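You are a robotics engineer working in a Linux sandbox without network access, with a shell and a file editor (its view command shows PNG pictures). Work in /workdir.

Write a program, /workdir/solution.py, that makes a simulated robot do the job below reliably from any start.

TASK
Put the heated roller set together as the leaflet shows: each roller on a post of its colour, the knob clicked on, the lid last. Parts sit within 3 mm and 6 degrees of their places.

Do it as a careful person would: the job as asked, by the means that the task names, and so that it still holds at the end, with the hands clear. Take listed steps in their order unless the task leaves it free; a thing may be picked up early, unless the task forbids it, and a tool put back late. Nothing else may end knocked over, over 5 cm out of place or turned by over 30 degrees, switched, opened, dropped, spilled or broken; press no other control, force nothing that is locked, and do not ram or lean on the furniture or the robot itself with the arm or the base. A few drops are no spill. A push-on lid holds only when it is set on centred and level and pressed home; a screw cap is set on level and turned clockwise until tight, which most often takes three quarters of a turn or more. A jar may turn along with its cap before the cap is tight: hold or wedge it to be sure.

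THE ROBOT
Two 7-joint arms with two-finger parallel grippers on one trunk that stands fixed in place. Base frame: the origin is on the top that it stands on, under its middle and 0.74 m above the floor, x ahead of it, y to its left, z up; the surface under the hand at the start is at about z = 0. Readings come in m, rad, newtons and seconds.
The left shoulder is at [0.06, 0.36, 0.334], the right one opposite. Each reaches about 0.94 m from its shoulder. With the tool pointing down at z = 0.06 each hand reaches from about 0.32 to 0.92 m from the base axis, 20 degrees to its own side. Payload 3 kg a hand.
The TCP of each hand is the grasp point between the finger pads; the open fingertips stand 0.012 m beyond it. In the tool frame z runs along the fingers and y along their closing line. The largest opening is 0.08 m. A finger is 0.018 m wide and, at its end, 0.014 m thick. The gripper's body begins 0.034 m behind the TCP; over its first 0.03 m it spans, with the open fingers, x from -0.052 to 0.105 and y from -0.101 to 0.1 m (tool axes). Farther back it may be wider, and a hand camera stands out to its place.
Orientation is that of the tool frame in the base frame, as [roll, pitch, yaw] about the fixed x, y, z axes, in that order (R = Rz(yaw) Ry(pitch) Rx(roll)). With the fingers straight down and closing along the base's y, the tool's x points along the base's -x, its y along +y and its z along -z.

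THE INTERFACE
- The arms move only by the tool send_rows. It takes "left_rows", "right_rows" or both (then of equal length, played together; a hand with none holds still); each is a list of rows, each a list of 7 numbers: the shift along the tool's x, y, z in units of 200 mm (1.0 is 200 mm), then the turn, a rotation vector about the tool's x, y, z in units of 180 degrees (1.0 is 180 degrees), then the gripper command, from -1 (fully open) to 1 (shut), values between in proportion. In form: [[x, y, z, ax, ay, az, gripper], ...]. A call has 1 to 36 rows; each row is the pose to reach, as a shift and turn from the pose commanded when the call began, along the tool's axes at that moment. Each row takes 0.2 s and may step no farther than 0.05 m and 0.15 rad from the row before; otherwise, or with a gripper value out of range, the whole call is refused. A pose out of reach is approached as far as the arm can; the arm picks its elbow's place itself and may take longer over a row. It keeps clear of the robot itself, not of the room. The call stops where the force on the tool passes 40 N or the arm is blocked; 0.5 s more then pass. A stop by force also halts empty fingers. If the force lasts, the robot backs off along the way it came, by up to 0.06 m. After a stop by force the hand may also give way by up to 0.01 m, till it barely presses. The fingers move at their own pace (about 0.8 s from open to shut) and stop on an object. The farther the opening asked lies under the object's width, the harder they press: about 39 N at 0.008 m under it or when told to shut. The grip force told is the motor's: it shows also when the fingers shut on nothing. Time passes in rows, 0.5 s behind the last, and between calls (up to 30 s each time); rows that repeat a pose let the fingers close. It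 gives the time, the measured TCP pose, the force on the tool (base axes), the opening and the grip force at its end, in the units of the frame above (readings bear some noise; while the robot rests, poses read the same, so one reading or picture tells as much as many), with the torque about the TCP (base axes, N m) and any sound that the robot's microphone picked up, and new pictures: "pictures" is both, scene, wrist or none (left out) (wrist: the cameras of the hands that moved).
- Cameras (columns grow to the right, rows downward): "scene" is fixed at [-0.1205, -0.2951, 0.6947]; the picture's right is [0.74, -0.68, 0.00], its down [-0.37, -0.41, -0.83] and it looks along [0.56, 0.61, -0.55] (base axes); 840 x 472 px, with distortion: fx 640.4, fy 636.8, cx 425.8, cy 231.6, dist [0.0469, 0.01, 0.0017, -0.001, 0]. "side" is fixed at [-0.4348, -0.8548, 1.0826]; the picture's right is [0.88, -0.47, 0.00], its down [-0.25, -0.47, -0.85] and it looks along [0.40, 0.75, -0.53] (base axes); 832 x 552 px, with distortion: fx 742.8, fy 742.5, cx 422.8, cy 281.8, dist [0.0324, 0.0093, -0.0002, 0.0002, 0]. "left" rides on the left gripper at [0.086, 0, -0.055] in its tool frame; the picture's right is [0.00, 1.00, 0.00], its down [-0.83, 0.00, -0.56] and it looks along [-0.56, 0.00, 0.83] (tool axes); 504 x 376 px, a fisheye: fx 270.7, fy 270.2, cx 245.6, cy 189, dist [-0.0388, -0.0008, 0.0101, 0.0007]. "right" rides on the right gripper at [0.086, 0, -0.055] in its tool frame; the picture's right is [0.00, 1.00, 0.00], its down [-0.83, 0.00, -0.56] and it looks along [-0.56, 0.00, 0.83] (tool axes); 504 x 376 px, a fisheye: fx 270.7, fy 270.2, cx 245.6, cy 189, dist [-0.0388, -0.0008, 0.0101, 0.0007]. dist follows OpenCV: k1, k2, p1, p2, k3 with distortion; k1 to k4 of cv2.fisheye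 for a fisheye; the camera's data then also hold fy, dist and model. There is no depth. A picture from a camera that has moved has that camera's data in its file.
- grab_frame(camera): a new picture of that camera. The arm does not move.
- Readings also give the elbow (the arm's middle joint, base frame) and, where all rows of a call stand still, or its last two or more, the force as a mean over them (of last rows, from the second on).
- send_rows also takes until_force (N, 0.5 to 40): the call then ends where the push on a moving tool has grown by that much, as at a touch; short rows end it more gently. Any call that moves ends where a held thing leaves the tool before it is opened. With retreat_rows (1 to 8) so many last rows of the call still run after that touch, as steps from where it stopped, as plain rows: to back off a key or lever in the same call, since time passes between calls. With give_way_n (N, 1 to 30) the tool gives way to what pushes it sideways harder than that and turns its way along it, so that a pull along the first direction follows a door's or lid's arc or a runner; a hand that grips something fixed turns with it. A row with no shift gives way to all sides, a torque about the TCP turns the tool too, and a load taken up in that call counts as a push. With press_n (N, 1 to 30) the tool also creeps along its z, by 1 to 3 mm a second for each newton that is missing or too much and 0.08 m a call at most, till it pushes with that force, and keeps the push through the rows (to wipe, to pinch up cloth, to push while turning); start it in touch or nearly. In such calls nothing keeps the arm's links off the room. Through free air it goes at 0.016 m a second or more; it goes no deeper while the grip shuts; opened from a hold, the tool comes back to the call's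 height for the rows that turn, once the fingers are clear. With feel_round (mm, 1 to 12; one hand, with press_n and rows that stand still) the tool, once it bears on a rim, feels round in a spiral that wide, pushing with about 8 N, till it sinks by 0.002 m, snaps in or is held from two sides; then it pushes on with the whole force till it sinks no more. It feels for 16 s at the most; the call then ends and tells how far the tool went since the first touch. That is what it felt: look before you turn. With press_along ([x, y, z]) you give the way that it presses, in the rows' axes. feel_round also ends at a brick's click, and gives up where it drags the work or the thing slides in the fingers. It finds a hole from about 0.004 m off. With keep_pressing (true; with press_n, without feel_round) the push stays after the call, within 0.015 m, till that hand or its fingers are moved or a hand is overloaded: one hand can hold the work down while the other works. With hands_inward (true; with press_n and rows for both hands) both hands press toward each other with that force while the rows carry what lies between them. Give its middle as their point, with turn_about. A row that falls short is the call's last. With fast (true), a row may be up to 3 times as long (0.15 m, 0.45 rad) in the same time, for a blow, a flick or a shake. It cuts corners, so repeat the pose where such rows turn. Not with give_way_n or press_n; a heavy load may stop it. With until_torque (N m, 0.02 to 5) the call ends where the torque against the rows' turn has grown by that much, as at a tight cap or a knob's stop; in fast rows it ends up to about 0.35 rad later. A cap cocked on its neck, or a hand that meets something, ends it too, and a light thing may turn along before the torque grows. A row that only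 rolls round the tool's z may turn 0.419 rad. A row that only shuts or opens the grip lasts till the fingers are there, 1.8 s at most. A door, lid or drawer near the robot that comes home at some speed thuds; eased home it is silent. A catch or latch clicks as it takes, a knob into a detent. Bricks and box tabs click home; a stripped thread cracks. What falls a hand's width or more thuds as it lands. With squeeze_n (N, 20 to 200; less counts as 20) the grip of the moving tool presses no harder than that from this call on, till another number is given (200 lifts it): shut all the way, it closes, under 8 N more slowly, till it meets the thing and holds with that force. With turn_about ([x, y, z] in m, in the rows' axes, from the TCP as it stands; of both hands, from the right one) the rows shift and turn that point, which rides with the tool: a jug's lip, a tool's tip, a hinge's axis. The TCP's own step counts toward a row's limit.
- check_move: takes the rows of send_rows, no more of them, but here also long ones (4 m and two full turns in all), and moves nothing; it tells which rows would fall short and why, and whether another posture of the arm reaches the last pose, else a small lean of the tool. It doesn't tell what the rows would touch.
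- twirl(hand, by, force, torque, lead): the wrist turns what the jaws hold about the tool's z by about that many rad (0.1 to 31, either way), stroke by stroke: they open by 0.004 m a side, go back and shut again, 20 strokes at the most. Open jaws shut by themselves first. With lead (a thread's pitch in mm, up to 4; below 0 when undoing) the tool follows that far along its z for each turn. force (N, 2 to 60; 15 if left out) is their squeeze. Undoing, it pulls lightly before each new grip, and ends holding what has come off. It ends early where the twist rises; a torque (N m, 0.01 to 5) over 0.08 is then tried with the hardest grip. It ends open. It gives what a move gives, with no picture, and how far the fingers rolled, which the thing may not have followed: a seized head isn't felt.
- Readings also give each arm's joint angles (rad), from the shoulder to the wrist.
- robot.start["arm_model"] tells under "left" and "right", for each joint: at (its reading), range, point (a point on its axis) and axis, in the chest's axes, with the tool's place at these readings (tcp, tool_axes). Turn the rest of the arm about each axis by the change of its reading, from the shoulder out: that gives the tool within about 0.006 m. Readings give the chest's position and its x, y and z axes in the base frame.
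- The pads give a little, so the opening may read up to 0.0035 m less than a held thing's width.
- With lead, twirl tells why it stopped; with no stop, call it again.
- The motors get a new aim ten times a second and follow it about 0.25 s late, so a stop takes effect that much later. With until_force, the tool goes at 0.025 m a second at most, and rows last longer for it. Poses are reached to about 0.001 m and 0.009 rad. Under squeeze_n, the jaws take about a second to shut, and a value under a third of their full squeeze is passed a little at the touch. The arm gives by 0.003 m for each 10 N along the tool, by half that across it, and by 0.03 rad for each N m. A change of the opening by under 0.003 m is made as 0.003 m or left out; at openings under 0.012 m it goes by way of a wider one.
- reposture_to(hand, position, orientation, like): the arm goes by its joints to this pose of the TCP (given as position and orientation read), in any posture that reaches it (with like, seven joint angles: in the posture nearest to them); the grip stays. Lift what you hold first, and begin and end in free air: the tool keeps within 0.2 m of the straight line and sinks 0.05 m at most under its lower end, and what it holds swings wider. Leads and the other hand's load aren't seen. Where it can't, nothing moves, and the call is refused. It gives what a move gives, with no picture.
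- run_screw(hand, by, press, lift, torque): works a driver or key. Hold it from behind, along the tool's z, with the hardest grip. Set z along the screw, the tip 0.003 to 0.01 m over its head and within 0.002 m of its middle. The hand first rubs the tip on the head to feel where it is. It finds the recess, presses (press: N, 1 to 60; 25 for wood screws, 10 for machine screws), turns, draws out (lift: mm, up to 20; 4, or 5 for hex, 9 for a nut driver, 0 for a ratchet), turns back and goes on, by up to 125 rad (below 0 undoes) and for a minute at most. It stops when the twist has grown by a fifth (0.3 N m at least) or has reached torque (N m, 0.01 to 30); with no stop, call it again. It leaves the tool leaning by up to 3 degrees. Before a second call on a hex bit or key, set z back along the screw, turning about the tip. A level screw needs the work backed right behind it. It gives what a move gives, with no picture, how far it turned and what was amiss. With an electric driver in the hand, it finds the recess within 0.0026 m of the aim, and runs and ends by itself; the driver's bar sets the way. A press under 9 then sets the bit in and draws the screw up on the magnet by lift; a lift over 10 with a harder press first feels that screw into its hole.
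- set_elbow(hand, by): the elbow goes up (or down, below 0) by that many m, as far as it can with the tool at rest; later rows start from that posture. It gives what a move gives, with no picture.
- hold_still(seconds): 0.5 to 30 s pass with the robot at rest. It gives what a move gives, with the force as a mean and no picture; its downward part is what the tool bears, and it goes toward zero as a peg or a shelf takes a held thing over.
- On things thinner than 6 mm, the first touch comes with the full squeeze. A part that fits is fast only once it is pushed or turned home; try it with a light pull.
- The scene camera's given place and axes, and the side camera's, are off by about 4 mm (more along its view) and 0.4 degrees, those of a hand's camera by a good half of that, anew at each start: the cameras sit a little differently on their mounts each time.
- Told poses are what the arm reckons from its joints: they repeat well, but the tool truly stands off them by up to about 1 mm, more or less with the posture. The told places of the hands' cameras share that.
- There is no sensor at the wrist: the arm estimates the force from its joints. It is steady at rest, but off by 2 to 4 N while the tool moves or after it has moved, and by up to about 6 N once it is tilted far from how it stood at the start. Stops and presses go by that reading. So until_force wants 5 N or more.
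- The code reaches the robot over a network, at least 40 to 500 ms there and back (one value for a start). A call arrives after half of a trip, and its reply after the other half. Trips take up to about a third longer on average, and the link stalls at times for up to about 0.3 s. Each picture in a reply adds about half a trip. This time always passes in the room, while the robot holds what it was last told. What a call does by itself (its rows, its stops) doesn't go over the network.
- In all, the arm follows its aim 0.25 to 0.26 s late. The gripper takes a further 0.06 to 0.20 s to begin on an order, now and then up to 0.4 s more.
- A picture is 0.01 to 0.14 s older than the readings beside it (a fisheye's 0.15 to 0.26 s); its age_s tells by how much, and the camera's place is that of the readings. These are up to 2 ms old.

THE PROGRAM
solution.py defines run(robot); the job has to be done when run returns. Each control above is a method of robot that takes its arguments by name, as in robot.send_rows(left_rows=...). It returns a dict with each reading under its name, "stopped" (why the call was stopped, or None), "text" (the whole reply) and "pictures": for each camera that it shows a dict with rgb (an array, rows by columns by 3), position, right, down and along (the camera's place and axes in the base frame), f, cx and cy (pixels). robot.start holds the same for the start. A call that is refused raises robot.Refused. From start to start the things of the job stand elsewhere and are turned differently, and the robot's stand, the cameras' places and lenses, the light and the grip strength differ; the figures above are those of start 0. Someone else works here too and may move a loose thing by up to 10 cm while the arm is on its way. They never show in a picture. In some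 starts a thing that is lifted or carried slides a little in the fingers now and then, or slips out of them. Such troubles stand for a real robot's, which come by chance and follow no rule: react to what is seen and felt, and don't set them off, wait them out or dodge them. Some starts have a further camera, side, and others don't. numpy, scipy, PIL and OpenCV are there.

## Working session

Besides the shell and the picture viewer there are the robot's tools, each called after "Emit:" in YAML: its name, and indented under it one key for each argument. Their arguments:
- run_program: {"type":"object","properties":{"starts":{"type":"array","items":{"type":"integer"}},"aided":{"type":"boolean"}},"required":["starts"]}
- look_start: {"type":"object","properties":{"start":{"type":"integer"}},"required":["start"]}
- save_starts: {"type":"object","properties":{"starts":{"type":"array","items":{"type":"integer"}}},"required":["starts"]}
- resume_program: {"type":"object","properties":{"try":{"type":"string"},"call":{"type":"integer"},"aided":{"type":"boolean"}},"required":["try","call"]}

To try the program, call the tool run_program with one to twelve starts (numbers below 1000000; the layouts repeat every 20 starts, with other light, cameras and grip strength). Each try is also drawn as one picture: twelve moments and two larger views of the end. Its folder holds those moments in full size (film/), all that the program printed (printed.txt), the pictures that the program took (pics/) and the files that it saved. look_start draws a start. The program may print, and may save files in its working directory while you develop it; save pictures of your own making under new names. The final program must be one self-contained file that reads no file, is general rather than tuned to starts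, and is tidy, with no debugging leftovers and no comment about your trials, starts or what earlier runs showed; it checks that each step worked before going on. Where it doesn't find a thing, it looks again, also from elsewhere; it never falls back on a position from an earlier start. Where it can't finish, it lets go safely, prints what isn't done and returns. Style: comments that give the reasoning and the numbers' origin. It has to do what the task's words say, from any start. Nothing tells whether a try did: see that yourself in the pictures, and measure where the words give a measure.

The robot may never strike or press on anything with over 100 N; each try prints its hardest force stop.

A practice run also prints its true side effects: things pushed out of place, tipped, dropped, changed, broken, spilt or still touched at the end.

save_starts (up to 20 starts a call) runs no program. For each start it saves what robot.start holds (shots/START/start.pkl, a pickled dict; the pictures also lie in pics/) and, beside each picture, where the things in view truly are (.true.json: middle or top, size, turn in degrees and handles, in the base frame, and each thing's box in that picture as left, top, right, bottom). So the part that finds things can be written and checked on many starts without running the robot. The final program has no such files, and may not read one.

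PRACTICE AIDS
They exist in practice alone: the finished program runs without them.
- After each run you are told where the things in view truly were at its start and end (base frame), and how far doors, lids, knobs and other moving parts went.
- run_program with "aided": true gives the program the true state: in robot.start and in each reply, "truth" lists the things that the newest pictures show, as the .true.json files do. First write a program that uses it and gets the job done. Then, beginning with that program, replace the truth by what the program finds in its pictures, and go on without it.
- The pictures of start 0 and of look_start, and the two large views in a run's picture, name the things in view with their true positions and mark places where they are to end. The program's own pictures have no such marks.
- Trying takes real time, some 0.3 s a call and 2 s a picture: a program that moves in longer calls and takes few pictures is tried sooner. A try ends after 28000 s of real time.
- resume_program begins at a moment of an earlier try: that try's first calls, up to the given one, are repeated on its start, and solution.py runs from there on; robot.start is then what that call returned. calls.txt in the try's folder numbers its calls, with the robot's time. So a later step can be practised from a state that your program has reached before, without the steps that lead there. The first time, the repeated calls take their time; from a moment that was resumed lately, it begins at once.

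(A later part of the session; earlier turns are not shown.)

```bash
cd /workdir; cat src/f_job.py
```

```text
# ------------------------------------------------------------------ what is where

def lookout(azimuth, radius, spin, lean, z=0.26):
    """A pose of the hand round the shoulder, in degrees and m."""
    out = np.array([np.cos(azimuth * DEG), np.sin(azimuth * DEG), 0])
    return pose(SHOULDER * (1, 1, 0) + radius * out + z * UP, hand_axes((azimuth + spin) * DEG, lean * DEG))


# The first sweep sees all that the arm works on from two sides; the others are for what it misses.
SWEEPS = [[lookout(azimuth, 0.35, 0, 30) for azimuth in (50, 20, -10, -40)],
          [lookout(azimuth, 0.44, 0, 10, 0.24) for azimuth in (-50, -15, 20, 55)],
          [lookout(azimuth, 0.36, spin, 10, 0.22)
           for azimuth, spin in ((40, -90), (0, -90), (-35, -90), (-35, 90), (5, 90))]]
HOME = lookout(-20, 0.36, -15, 15)

# How far off a pose may be: of a part that was seen before, one that is only guessed (both keep to
# what they stand on), one that may lean on something, and one in the fingers (tool axes; the pads
# fix y and two turns, and a slide goes along z or about y).
SEEN = spread((2, 2, 0.2), (0.2, 0.2, 4))
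GUESSED = spread((8, 8, 0.2), (0.2, 0.2, 25))
TUMBLED = spread((10, 10, 12), (25, 25, 25))
HELD = spread((1.5, 0.7, 3), (0.5, 2.5, 0.7))

# A match has a support of about 1. Things that merely lie alike get up to 0.5.
SURE, LIKELY = 0.72, 0.55


class Scene:
    """What the program knows of the table."""

    def __init__(self, base):
        self.base = base
        self.fixed = [base, Thing(LEAFLET, base.T)]
        self.board = self.plank((-900, -900), (900, 900))    # until the parts show its size
        self.parts = []
        self.spots = []    # bare places to set a part down on
        self.clicked = False

    def plank(self, low, high):
        solid = Solid(box((low[0], high[0]), (low[1], high[1]), (-60, -BASE_HEIGHT / MM)))
        return Thing(Kind("board", [solid]), self.base.T)

    def others(self, *parts):
        return [thing for thing in self.fixed + self.parts if thing not in parts]

    def relief(self, *without):
        return Relief([piece for thing in self.others(*without) + [self.board] for piece in thing.pieces])

    def in_seat(self, part, seat):
        """Within the task's 3 mm and 6 degrees."""
        for twin in part.kind.twins:
            off = twist_of(inverse(seat) @ part.T @ twin)
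            if length(off[:3]) < 3 * MM and length(off[3:5] if part.kind.round else off[3:]) < 6 * DEG:
                return part.kind is not KNOB or self.clicked
        return False

    def left_to_do(self):
        """The empty seats in the leaflet's order, and the loose parts."""
        seats, loose = [], list(self.parts)
        for kind, seat in SEATS:
            seated = [part for part in loose if part.kind is kind and self.in_seat(part, self.base.T @ seat)]
            if seated:
                loose.remove(seated[0])
            else:
                seats.append((kind, self.base.T @ seat))
        return seats, loose

    def missing(self, kind):
        return sum(other is kind for other, _ in SEATS) - sum(part.kind is kind for part in self.parts)

    def match(self, part, views, doubt):
        """Fit a copy of the part to the views. Gives its support, the copy, and how many points
        of its outline were in view."""
        copy = Thing(part.kind, part.T)
        share, seen = fit(copy, views, self.others(part), pose(part.centre), doubt)
        return share / part.kind.shown, copy, seen

    def settle(self, kind, T, views, doubt):
        """The best match near a pose, and its score, in which a glimpse counts for little. An outline
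        can catch on the wrong edge, so a poor match is tried again turned, and from a little aside."""
        def attempt(T):
            support, part, seen = self.match(Thing(kind, T), views, doubt)
            return support * seen / (seen + 20), part

        tries, middle = [attempt(T)], pose(moved(T, kind.centre))
        if not kind.looks_round(T):
            tries += [attempt(middle @ pose(axes=turn(z=yaw * DEG)) @ inverse(middle) @ T) for yaw in (45, 90, 135)]
        score, part = max(tries, key=first)
        if 0.25 < score < 0.9:
            tries += [attempt(shifted(part.T, x * MM, y * MM)) for x, y in ((0, 0), (7, 0), (-7, 0), (0, 7), (0, -7))]
        return max(tries, key=first)

    def candidates(self, kind, views):
        """Scored matches in groups from likely to unlikely: in a seat, standing, fallen over, and at last
        leaning or come down on other parts or on the posts. A freer pose has to match better."""
        yield [self.settle(kind, seat, views, SEEN) for other, seat in self.left_to_do()[0] if other is kind]
        floor = Relief([self.board.pieces[0], self.base.pieces[0]]).heights(CELLS)
        for rests, lifts, doubt, fee in ((kind.rests[:1], [0], GUESSED, 0), (kind.rests[1:], [0], GUESSED, 0.05),
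                                         (kind.rests, [0, 0.03, 0.055], TUMBLED, 0.15)):
            count = self.missing(kind) + (7 if kind is LID else 3)    # white is common
            poses = [place @ rest for rest in rests for lift in lifts
                     for place in likely_places(kind, rest, views, floor + lift, self.others(), count)]
            yield [(score - fee, part) for score, part in (self.settle(kind, T, views, doubt) for T in poses)]

    def accept(self, found, least, views):
        for score, part in sorted(found, key=first, reverse=True):
            apart = all(length(part.centre - other.centre) > 0.02 for other in self.parts)
            if score > least and apart and self.missing(part.kind):
                self.parts.append(part)
                if part.kind is TIN:
                    read_label(part, views)

    def update(self, views, least):
        """Check the known parts against the views and look for the others. Tells whether all are found."""
        matches = [self.match(part, views, SEEN) for part in self.parts]
        # A part stays where it was unless it should show there and doesn't; even then that place has a start.
        self.parts = [part for support, part, seen in matches if support > SURE or seen < 20]
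        for kind in (PURPLE, TEAL, ORANGE, TIN, LID, CLIP, KNOB):    # the plainest to see come first
            found = [(support + 0.12, part) for support, part, _ in matches if part.kind is kind]
            for group in self.candidates(kind, views) if self.missing(kind) else []:
                found += group
                self.accept(found, SURE, views)
                if not self.missing(kind):
                    break
            self.accept(found, least, views)
        return len(self.parts) == len(SEATS)

    def lay_out(self, views):
        """Note the board that the set is laid out on, and bare spots on it and beside it."""
        to_base = inverse(self.base.T)
        corners = np.vstack([moved(to_base @ thing.T, thing.kind.corners) for thing in self.parts + [self.base]]) / MM
        self.board = self.plank(corners.min(0) - 25, corners.max(0) + 25)    # its margin
        self.fixed += [Thing(TAB, part.T) for part in self.parts if part.kind is CLIP]
        relief = Relief(self.board.pieces)
        patch = np.dstack(np.meshgrid(*[np.linspace(-0.04, 0.04, 27)] * 2, [0])).reshape(27, 27, 3)
        for azimuth, radius in itertools.product(range(-60, 61, 8), (0.36, 0.42, 0.48)):
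            spot = lookout(azimuth, radius, 0, 0, 0)[:3, 3]
            under = relief.heights(spot + patch)
            if np.ptp(under) > 3 * MM:
                continue
            # Beside the board the camera has to show a bare table: no colour varies there.
            samples = (view.sample("tint", spot + patch, []) for view in views)
            if under.min() > 3 * MM or any(free.all() and values.std() < 0.04 for values, free in samples):
                self.spots.append(spot + under.mean() * UP)

    def roomiest_spots(self):
        relief = self.relief()

        def clutter(spot):
            return sum(relief.heights(spot, margin) - spot[2] for margin in (0.03, 0.06, 0.12))

        free = [spot for spot in self.spots if relief.heights(spot, 0.03) < spot[2] + 3 * MM]
        return sorted(free, key=lambda spot: clutter(spot) + 0.2 * length(spot - self.base.centre))[:6:2]

    def next_move(self, barred):
        """A part into the next seat; failing that, to a spot on the way; failing that, another part aside."""
        ((kind, seat), *_), loose = self.left_to_do()
        if all(part.kind is not kind for part in loose):
            raise Trouble(f"a {kind.name} is missing")
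        spots = self.roomiest_spots()

        def best(*without):
            reliefs = [(part, self.relief(part, *without)) for part in loose if part.kind is kind]
            direct = cheapest(plan(part, seat, relief, [], barred) for part, relief in reliefs)
            if direct and direct.cost < STOP_COST + 4:    # a second grip has its cost too
                return direct
            return cheapest([direct] + [plan(part, seat, relief, spots, barred) for part, relief in reliefs])

        def set_aside(parts):
            return next(filter(None, (plan(part, None, self.relief(part), spots, barred) for part in parts)), None)

        move = set_aside(part for part in loose if part.kind is not LID and self.lies_on_base(part)) or best()
        wish = None if move else best(*loose)
        if wish:
            hand = hand_points(wish.width + APPROACH_GAP)
            rooms = {part: Relief(part.pieces).room(wish.ends, hand, 9 * MM).min() for part in loose}
            move = set_aside(sorted((part for part in loose if part is not wish.part), key=rooms.get)[:4])
        if not move:
            raise Trouble(f"no {kind.name} can be gripped")
        return move

    def lies_on_base(self, part):
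        return np.all(np.abs(moved(inverse(self.base.T), part.centre)[:2]) < BASE.corners.max(0)[:2])


# ------------------------------------------------------------------ the job

# Rounds of seating a part, with a look before each: how far short of its seat it may stop, and the
# shifts to try if it stops sooner, in mm. The seats have about 1 mm of play and rims of 6 mm or more.
SEARCH = [(limit, [(0, 0)] + [(r * np.cos(a), r * np.sin(a)) for a in np.array(angles) * DEG])
          for limit, r, angles in ((3, 1.0, (90, 270, 0, 180)), (4, 1.7, (45, 225, 135, 315)),
                                   (4, 2.6, range(0, 360, 45)))]


class Job:
    def __init__(self, robot):
        self.robot = robot
        self.arm = Arm(robot, "left")
        # The camera's told place and the tool's disagree by a millimetre or so, differently as the
        # hand turns. So the camera is reckoned from the tool, by a mount that is calibrated later.
        camera = robot.start["pictures"]["left"]
        axes = Rotation.from_matrix(np.transpose([camera[name] for name in ("right", "down", "along")]))
        self.mount = inverse(self.arm.tool) @ pose(camera["position"], axes.as_matrix())
        self.scene = None
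        self.barred = []      # tool poses that didn't work out
        self.part = None      # what is in the fingers,
        self.held = None      # its pose in them,
        self.origin = None    # and where it was taken from
        self.setbacks = 0     # since the last part went home

    # -------------------------------------------------------------- getting about and looking

    def fly(self, target):
        """Go up and across to over the target. The empty hand also stays over the tallest
        roller, wherever someone may have put it."""
        arm = self.arm
        relief = self.scene.relief(self.part) if self.scene else Relief([])
        points, lowest = hand_points(arm.width), 0.115
        if self.part:
            points, lowest = np.vstack([points, moved(self.held, self.part.kind.points)]), 0
        poses = flight(arm.tool, target, relief, points, lowest)
        if poses[0][2, 3] > arm.tool[2, 3] + 3 * MM:
            arm.go(poses[0])
        arm.follow(poses[1:])

    def look(self):
        return View(self.arm.picture(), self.arm.tool, self.arm.width, self.mount)

    def look_from(self, T):
        self.fly(T)
        self.arm.go(T)
        return self.look()

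    def sweep(self, poses):
        ordered = min(poses, poses[::-1], key=lambda poses: length(poses[0][:3, 3] - self.arm.tool[:3, 3]))
        return [self.look_from(T) for T in ordered]

    def find_base(self):
        """Find the base by its coloured rings, and calibrate the camera's mount on them."""
        views = []
        for poses in SWEEPS:
            views += self.sweep(poses)
            floor = np.full(CELLS.shape[:2], BASE_HEIGHT + 10 * MM)    # on the table or on a board
            bases = [Thing(BASE, T) for T in likely_places(BASE, np.eye(4), views, floor, [], 3)]
            doubt = spread((10, 10, 10), (0.1, 0.1, 5))
            shares = [fit(base, views, [], base.T, doubt, (8, 6, 4, 3))[0] for base in bases]
            if bases and max(shares) > 0.45:
                break
        else:
            raise Trouble("the base isn't to be seen")
        base = bases[np.argmax(shares)]
        # Seen from opposite sides, the mount's error (given as about 2 mm and 0.25 degrees) shows.
        over = base.T[:3, 3] + (0.02, 0, 0.13)
        views += [self.look_from(pose(over + (0, y, 0), hand_axes(yaw * DEG, lean * DEG)))
                  for y, yaw, lean in ((-0.03, -90, 0), (0, 0, 25), (0.05, 90, 10))]
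        share, _ = fit(base, views, [], base.T, spread((5, 5, 3), (0.1, 0.1, 2)), (7, 5, 4, 3, 2, 2),
                       mount=spread((3, 3, 3), (0.3, 0.3, 0.3)))
        if share < 0.6:
            raise Trouble("the base isn't as the leaflet shows it")
        self.mount = inverse(views[0].tool) @ views[0].T
        return base, views

    def survey(self, least=1, views=()):
        """Look over the table in at least so many sweeps, and in more while something is missing or unsure."""
        views = list(views)
        for count, poses in enumerate(SWEEPS, 1):
            if count > 1 or not views:
                views += self.sweep(poses)
            last = count == len(SWEEPS)
            if (last or count >= least) and self.scene.update(views, LIKELY if last else SURE):
                break
        return views

    def untwist(self):
        self.fly(HOME)
        self.arm.go(HOME)
        self.arm.untwist()

    def in_reach(self, move):
        """Ask the arm about the whole move before it begins."""
        pick, put = move.ends
        for again in (False, True):
            if again or self.arm.twisted:
                self.untwist()
            there, on = (arc(*lifted(ends, CRUISE)) + [ends[1]] for ends in ((self.arm.tool, pick), (pick, put)))
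            if self.arm.reaches(there + on):
                return True
        self.barred.append(put if self.arm.reaches(there) else pick)
        return False

    # -------------------------------------------------------------- handling

    def pick(self, move):
        """Look from just over the part, since it or its neighbours may have been moved, and grip it."""
        arm, scene, part = self.arm, self.scene, move.part
        aim = move.ends[0]
        self.fly(aim)
        arm.opening = move.width + APPROACH_GAP
        bottom = moved(aim, hand_points(arm.opening))[:, 2].min()
        arm.go(shifted(aim, z=max(35 * MM, 0.09 - bottom)))    # a roller on the board is 0.074 m high
        view = self.look()
        support, found, _ = scene.match(part, [view], SEEN)
        if support < (0.5 if self.setbacks < 2 else 0.35):
            scene.parts.remove(part)
            raise Trouble(f"the {part.kind.name} isn't where it was")
        for other in [] if self.setbacks else scene.left_to_do()[1]:
            if other is not part and length(other.centre - part.centre) < 0.16:
                support, _, seen = scene.match(other, [view], SEEN)
                if support < 0.45 and seen > 40:
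                    raise Trouble(f"a {other.kind.name} isn't where it was")
        part.T = found.T
        aim = part.T @ move.grip
        arm.go(shifted(aim, z=arm.tool[2, 3] - aim[2, 3]))
        if arm.feel(aim, 8, 5 * MM) and arm.tool[2, 3] > aim[2, 3] + 3 * MM:
            self.barred.append(aim)
            raise Trouble(f"the hand met something beside the {part.kind.name}")
        arm.grip(0)
        if abs(arm.width - move.width + 1 * MM) > 3 * MM:    # the pads give about 1 mm
            arm.grip(max(arm.width, move.width) + RELEASE_GAP)
            raise Trouble(f"the fingers didn't close on the {part.kind.name}")
        arm.holding = arm.width
        # The pads centre and square the part; the rest of the hand's error stays in the grip.
        off = twist_of(inverse(arm.tool) @ aim) * (1, 0, 1, 0, 1, 0)
        self.part, self.held, self.origin = part, twist(off) @ inverse(move.grip), part.T

    def hover(self, place):
        """Bring the held part to over whatever stands in its place, high enough for one that has slid."""
        depth = -self.scene.relief(self.part).room([place], self.part.kind.points, 3 * MM)[0]
        self.arm.go(shifted(place @ inverse(self.held), z=max(depth, 0) + 10 * MM))

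    def aim_at(self, place):
        """Look at the held part and at the base in one picture, so that the camera's errors
        drop out. Gives the tool's pose with the part at its place."""
        arm, scene, part = self.arm, self.scene, self.part
        view = self.look()
        part.T = arm.tool @ self.held
        doubt = HELD * (1, 1, 1, 0.1, 0.1, 1) if part.kind is LID else HELD    # the lid hangs level by its weight
        if fit(part, [view], scene.others(part), arm.tool, doubt, (12, 8, 5, 3, 2))[0] > 0.4 * part.kind.shown:
            self.held = inverse(arm.tool) @ part.T
        base = Thing(BASE, scene.base.T)
        doubt = spread((1, 1, 0.3), (0.05, 0.05, 0.1))
        if fit(base, [view], scene.parts, pose(place[:3, 3]), doubt, (4, 3, 2))[0] > 0.5:
            place = base.T @ inverse(scene.base.T) @ place
        return place @ inverse(self.held)

    def seat(self, place):
        """Feel the held part home, shifting it a little where it stops short."""
        arm = self.arm
        for limit, shifts in SEARCH:
            self.hover(place)
            goal = self.aim_at(place)
            for x, y in np.multiply(shifts, MM):
                arm.go(shifted(goal, x, y, arm.tool[2, 3] - goal[2, 3]))
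                for force in (6, 14):
                    arm.feel(shifted(goal, x, y, -5 * MM), force, 2 * MM)
                    if arm.tool[2, 3] < goal[2, 3] + limit * MM:
                        self.part.T = place
                        return
                arm.go(shifted(arm.tool, z=4 * MM))
        self.barred.append(goal)
        raise Trouble(f"the {self.part.kind.name} doesn't go home")

    def click(self, knob):
        """Press the knob until it is heard to snap on, with the shut fingertips since it would slide in
        the grip. The palm lies along the row of rollers. A stop comes late, so longer steps press
        harder than the 40 N that can be asked for; up to 45 N may be needed."""
        arm = self.arm
        top = moved(knob.T, (KNOB.corners[:, 2].max() + 12 * MM) * UP)    # the tips stand 12 mm beyond the TCP
        top = min((pose(top, self.scene.base.T[:3, :3] @ hand_axes(yaw, 0)) for yaw in (0, np.pi)),
                  key=lambda T: abs(bearings(T)[1]))
        self.fly(top)
        arm.grip(0)
        arm.go(shifted(top, z=10 * MM))
        for force, step in ((15, 2), (25, 1), (34, 1), (40, 1.5), (40, 3)):
            arm.feel(shifted(top, z=-20 * MM), force, step * MM)
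            if arm.clicked:
                break
        arm.go(shifted(arm.tool, z=40 * MM), 10 * MM)

    def set_down(self, place):
        arm, scene = self.arm, self.scene
        self.hover(place)
        goal = place @ inverse(self.held)
        touched = arm.feel(shifted(goal, z=-18 * MM), 6, 2 * MM)    # the table is 12 mm under the board
        if not touched or arm.tool[2, 3] > goal[2, 3] + 8 * MM:
            scene.spots = [spot for spot in scene.spots if length(spot - place[:3, 3]) > 0.05]
            raise Trouble(f"the {self.part.kind.name} can't stand there")
        # A touch that comes early means that the part has slid down in the fingers.
        self.part.T = shifted(place, z=min(arm.tool[2, 3] - goal[2, 3] + 1 * MM, 0))

    def let_go(self):
        arm = self.arm
        arm.grip(arm.width + 1 * MM + RELEASE_GAP)
        self.part = None
        arm.go(shifted(arm.tool, z=40 * MM), 10 * MM)

    def carry_out(self, move):
        arm, scene, part = self.arm, self.scene, move.part
        self.pick(move)
        self.fly(move.place @ inverse(self.held))
        arm.clicked = False
        (self.seat if move.final else self.set_down)(move.place)
        self.let_go()
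        if move.final and part.kind is KNOB:
            if not arm.clicked:
                self.click(part)
            scene.clicked = arm.clicked
            if not arm.clicked:
                raise Trouble("the knob doesn't click on")
        if scene.match(part, [self.look()], SEEN)[0] < 0.45:
            raise Trouble(f"the {part.kind.name} didn't stay as it was put")

    def recover(self):
        """Get the hand empty and clear. A held part goes back to where it was taken from, or if that
        has failed, straight down until it rests."""
        arm = self.arm
        if self.part:
            arm.grip(0)
            origin, self.origin = self.origin, None
            if arm.width < 3 * MM:
                self.scene.parts.remove(self.part)
                self.part = None
            elif origin is None:
                arm.feel(shifted(arm.tool, z=-arm.tool[2, 3]), 6, 3 * MM)
                self.part.T = arm.tool @ self.held
                self.let_go()
            else:
                self.fly(origin @ inverse(self.held))
                self.set_down(origin)
                self.let_go()
        arm.go(lifted(arm.tool, CRUISE))
        arm.grip(0.05)

    # -------------------------------------------------------------- the order of work

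    def prepare(self):
        other = Arm(self.robot, "right")    # it waits on its own side
        other.go(pose((0.42, -0.40, max(other.tool[2, 3], 0.33)), DOWN), 40 * MM)
        base, views = self.find_base()
        self.scene = Scene(base)
        self.scene.lay_out(self.survey(2, views))

    def advance(self):
        """Make one move toward filling the next seat."""
        for _ in range(10):
            move = self.scene.next_move(self.barred)
            if self.in_reach(move):
                self.carry_out(move)
                self.setbacks = 0 if move.final else self.setbacks
                return
        raise Trouble(f"the {move.part.kind.name} is out of reach")

    def work(self):
        prepared = troubled = checked = False
        for _ in range(4 * len(SEATS)):
            try:
                if troubled:
                    self.recover()
                    if self.setbacks > 6:
                        return
                if not prepared:
                    self.prepare()
                elif troubled:
                    self.survey(self.setbacks)
                prepared, troubled = True, False
                seats = self.scene.left_to_do()[0]
                if not seats:
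                    return
                if seats[0][0] is LID and not checked:    # the last chance to see that all is in place
                    self.survey()
                    checked = True
                else:
                    self.advance()
            except (Trouble, self.robot.Refused) as trouble:
                print("Setback:", trouble)
                troubled = True
                self.setbacks += 1
                if self.setbacks > 10:
                    return


def run(robot):
    job = Job(robot)
    job.work()
    try:
        job.fly(HOME)
    except (Trouble, robot.Refused) as trouble:
        print("The hand stays where it is:", trouble)
    left = [kind.name for kind, _ in (job.scene.left_to_do()[0] if job.scene else SEATS)]
    print("Not done: " + ", ".join(left) if left else "The set is together.")
```

```bash
cd /workdir; cat dev/hooks.py dev/looks.py dev/resume.py dev/digest.py; ls runs/022_start36 runs/022_start36/* | head -40
```

```text
# ---- development hooks (not part of the final program)
import builtins, pickle, time, traceback
LOG = open('log.txt', 'w')
def log(*a): builtins.print(*a, file=LOG, flush=True)
def print(*a): log('PRINT #%d' % NCALL[0], *a); builtins.print(*a)
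np.set_printoptions(precision=1, suppress=True, linewidth=200)
def tw(T): return twist_of(T) * ([1000] * 3 + [1 / DEG] * 3)
def wrap(cls, name, after=None, before=None):
    f = getattr(cls, name) if cls else globals()[name]
    def g(*a, **k):
        s = before(*a, **k) if before else None
        r = f(*a, **k)
        if after: after(r, s, *a, **k)
        return r
    setattr(cls, name, g) if cls else globals().__setitem__(name, g)
NCALL = [0]; RAWFIT = fit
class Proxy:
    def __init__(s, r): s._r = r; s.start = r.start; s.Refused = r.Refused
    def __getattr__(s, n):
        f = getattr(s._r, n)
        def g(**k):
            NCALL[0] += 1; r = f(**k)
            if n == 'check_move' and 'every row is in reach' not in r['text']: log('CHECK', r['text'][:400])
            if n == 'reposture_to': log('REPOSTURE', r['left_joint angles'])
            if n == 'send_rows' and r['stopped'] and ('until_force' not in k or 'left the' in r['stopped']): log('STOPPED #%d' % NCALL[0], r['stopped'], r['left_position'], r['left_width'], r['text'].partition('heard')[2][:60])
            return r
        return g
def _send(r, s, arm, poses, **o):
    e = arm.tool[:3, 3] - poses[-1][:3, 3]
    log('  #%d t%.0f n%d' % (NCALL[0], arm.reply['clock'], len(poses)), arm.tool[:3, 3] * 1000, 'err', e * 1000, 'w%.1f' % (arm.width * 1000), 'F', np.array(arm.reply[arm.side + '_contact_force']), o or '', 'STOP' if r else '', arm.reply['text'].partition('heard')[2][:40].strip())
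wrap(Arm, 'send', _send)
def _state(job):
    sc = job.scene
    return dict(n=NCALL[0], tool=job.arm.tool, width=job.arm.width, mount=job.mount, fixed=[(t.kind.name, t.T) for t in sc.fixed] if sc else [], parts=[(t.kind.name, t.T) for t in sc.parts] if sc else [],
                load=job.part and (sc.parts.index(job.part), job.held), spots=sc and sc.spots, board=sc and sc.board.kind.corners, clicked=sc and sc.clicked)
def _look(v, s, job):
    stage = (['other'] + [f.name for f in traceback.extract_stack() if f.name in ('survey', 'find_base', 'pick', 'aim_at', 'carry_out')])[-1]
    p = job.arm.reply['pictures']['left']
    pic = dict({k: p[k] for k in ('f', 'fy', 'cx', 'cy', 'dist')}, png=cv2.imencode('.png', np.uint8(p['rgb']))[1].tobytes())
    pickle.dump(dict(_state(job), stage=stage, pic=pic), open('looks.pkl', 'ab'))
wrap(Job, 'look', _look)
def _fit(r, T0, thing, views, others, frame, *a, **k):
    names = [f.name for f in traceback.extract_stack()]
    if 'update' not in names:
        log('    fit', thing.kind.name, '%.2f %d' % (r[0] / thing.kind.shown, r[1]), 'at', thing.T[:3, 3] * 1000, 'by', tw(inverse(frame) @ thing.T @ inverse(T0) @ frame))
wrap(None, 'fit', _fit, lambda thing, *a, **k: thing.T)
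def _parts(r, t, sc, views, least):
    log('PARTS', r, '%.1fs' % (time.process_time() - t), len(views))
    loose = sc.left_to_do()[1]
    for p in sc.parts:
        q = Thing(p.kind, p.T); sh, n = RAWFIT(q, views, sc.others(p), pose(p.centre), SEEN, (2,))
        log('    part', p.kind.name, p.centre * 1000, 'tilt %.0f yaw %.0f' % (np.arccos(np.clip(p.T[2, 2], -1, 1)) / DEG, np.arctan2(p.T[1, 0], p.T[0, 0]) / DEG), '%.2f %d' % (sh / p.kind.shown, n), 'loose' if p in loose else 'seated')
wrap(Scene, 'update', _parts, lambda *a: time.process_time())
def _lean(T): return 'yaw %.0f lean %.0f' % (sum(bearings(T)) / DEG, np.arctan2(T[2, 0], -T[2, 2]) / DEG)
def _move(m, t, sc, *a):
    log('MOVE #%d' % NCALL[0], m.part.kind.name, (m.part.centre * 1000).round(), _lean(m.ends[0]), '->', (moved(m.place, m.part.kind.centre) * 1000).round(), _lean(m.ends[1]), 'final' if m.final else 'STAGE', 'cost %.1f w%.0f' % (m.cost, m.width * 1000), 'tcp', (m.grip[:3, 3] * 1000).round(), '%.1fs' % (time.process_time() - t))
wrap(Scene, 'next_move', _move, lambda *a: time.process_time())
wrap(Job, 'find_base', lambda r, s, job: log('BASE', tw(r[0].T), 'mount', tw(inverse(pose([.086,0,-.055],Rotation.from_matrix(np.array([[0,1,0],[-.8274,0,-.5617],[-.5617,0,.8274]]).T).as_matrix())) @ job.mount)))
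wrap(Scene, 'lay_out', lambda r, s, sc, v: log('SPOTS', len(sc.spots)))
_run = run
def run(robot):
    t = time.time(); import os; log('CWD', os.getcwd(), robot.start['pictures']['left']['f'])
    try: _run(Proxy(robot))
    except Exception: log(traceback.format_exc()); builtins.print(traceback.format_exc()[-600:])
    log('END calls', NCALL[0], 'cpu %.0f real %.0f' % (time.process_time(), time.time() - t))
exec(open('/workdir/dev/off.py').read())
import pickle
def looks(run):
    out=[]
    with open('/workdir/runs/%s/looks.pkl'%run,'rb') as f:
        while True:
            try: out.append(pickle.load(f))
            except EOFError: break
    return out
ALL={k.name:k for k in (PURPLE,TEAL,ORANGE,CLIP,KNOB,TIN,LID,BASE,LEAFLET,TAB)}
def scene(run,d):
    p=dict(d['pic']); p['rgb']=cv2.imdecode(np.frombuffer(p['png'],np.uint8),1)
    v=View(p,d['tool'],d['width'],d['mount']); v.raw=p['rgb']
    fixed=[Thing(ALL[n],T) for n,T in d['fixed']]; parts=[Thing(ALL[n],T) for n,T in d['parts']]
    part=None
    if d['load']:
        part=parts[d['load'][0]]; part.T=d['tool']@d['load'][1]
    return v,fixed,parts,part
def tw(T): return twist_of(T) * ([1000] * 3 + [1 / DEG] * 3)
def survey_views(run,k=11):
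    V=[scene(run,d)[0] for d in looks(run)[:k]]
    for v in V: v.T=v.tool@CAMT
    b=Thing(BASE,Tz(.4,.495,.052))
    r=fit(b,V[:7],[],b.T,spread((5,5,3),(.1,.1,2)),(9,7,5,4,3,2,2),mount=spread((3,3,3),(.3,.3,.3)))
    for v in V: v.T=v.tool@inverse(V[0].tool)@V[0].T
    return V,b
def lean(T): return 'yaw %.0f lean %.0f' % (sum(bearings(T)) / DEG, np.arctan2(T[2, 0], -T[2, 2]) / DEG)
def show_move(m,t=0): print(m.part.kind.name,(m.part.centre*1000).round(),lean(m.ends[0]),'->',(moved(m.place,m.part.kind.centre)*1000).round(),lean(m.ends[1]),'final' if m.final else 'STAGE','%.1f'%m.cost,'w%.0f'%(m.width*1000),(m.grip[:3,3]*1000).round(),'%.1fs'%t)
def scene_of(d):
    fixed=[Thing(ALL[n],T) for n,T in d['fixed']]
    sc=Scene(fixed[0]); sc.fixed=fixed; sc.parts=[Thing(ALL[n],T) for n,T in d['parts']]
    sc.spots=d['spots']; sc.board=sc.plank(d['board'].min(0)/MM,d['board'].max(0)/MM); sc.clicked=d['clicked']
    return sc

ALL = {k.name: k for k in (PURPLE, TEAL, ORANGE, CLIP, KNOB, TIN, LID, BASE, LEAFLET, TAB)}
def restore(job, run, call):
    with open('/workdir/runs/%s/looks.pkl' % run, 'rb') as f:
        while True:
            d = pickle.load(f)
            if d['n'] == call: break
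    fixed = [Thing(ALL[n], T) for n, T in d['fixed']]
    sc = job.scene = Scene(fixed[0]); sc.fixed = fixed; sc.parts = [Thing(ALL[n], T) for n, T in d['parts']]
    sc.spots = d['spots']; sc.board = sc.plank(d['board'].min(0) / MM, d['board'].max(0) / MM); sc.clicked = d['clicked']
    job.mount = d['mount']; job.arm.opening = job.arm.width; NCALL[0] = call
    if d['load']:
        job.part, job.held = sc.parts[d['load'][0]], d['load'][1]; job.arm.opening = 0; job.arm.holding = job.arm.width; job.origin = job.part.T
import sys,re
for run in sys.argv[1:]:
    print('==',run); cur=None
    def flush():
        if cur and (cur['n']>1 or cur['low'] or cur['slide'] or '-v' in sys.argv): print('  ',cur['t'],'| touches',cur['n'],*cur['low'],*cur['slide'])
    if run=='-v': continue
    for l in open('/workdir/runs/%s/log.txt'%run):
        if l.startswith('MOVE'):
            flush(); cur=dict(t=' '.join(l.split())[5:112],n=0,low=[],slide=[],k=l.split()[2],fits=0)
        elif l.startswith(('PRINT','CHECK','STOPPED','Trace','END')) or l.startswith('PARTS False'): flush(); cur=None; print(l.strip()[:170])
        elif cur:
            if re.search(r"until_force': (6|14)}.*STOP",l): cur['n']+=1
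            if re.search(r"until_force': 8}.*STOP",l): cur['low'].append('TOUCH-ON-PICK')
            m=re.match(r' +fit (\w+)(?: roller)? ([\d.]+) (\d+) at .* by \[(.*)\]',l)
            if m:
                by=[float(x) for x in m[4].split()]
                if float(m[2])<.6 and int(m[3])>25: cur['low'].append('%s:%s/%s'%(m[1],m[2],m[3]))
                if m[1]==cur['k'] and int(m[3])>25 and (max(map(abs,by[:3]))>2.5 or max(map(abs,by[3:5]))>2.5): cur['slide'].append('by'+str(by))
runs/022_start36/calls.txt
runs/022_start36/film.png
runs/022_start36/log.txt
runs/022_start36/looks.pkl
runs/022_start36/printed.txt
runs/022_start36/solution.py

runs/022_start36:
calls.txt
film
film.png
log.txt
looks.pkl
pics
printed.txt
solution.py

runs/022_start36/film:
00_0s.png
01_42s.png
02_63s.png
03_133s.png
04_197s.png
05_247s.png
06_353s.png
07_438s.png
08_606s.png
09_836s.png
10_930s.png
11_1038s.png

runs/022_start36/pics:
000_left.json
000_left.png
000_right.json
000_right.png
000_scene.json
000_scene.png
000_side.json
000_side.png
```

```bash
cd /workdir; awk '/^#39[0-9]/{f=1} f' runs/022_start36/log.txt | cut -c1-210 | grep -v '^ *fit' | head -230
```

```text
(no output)
```

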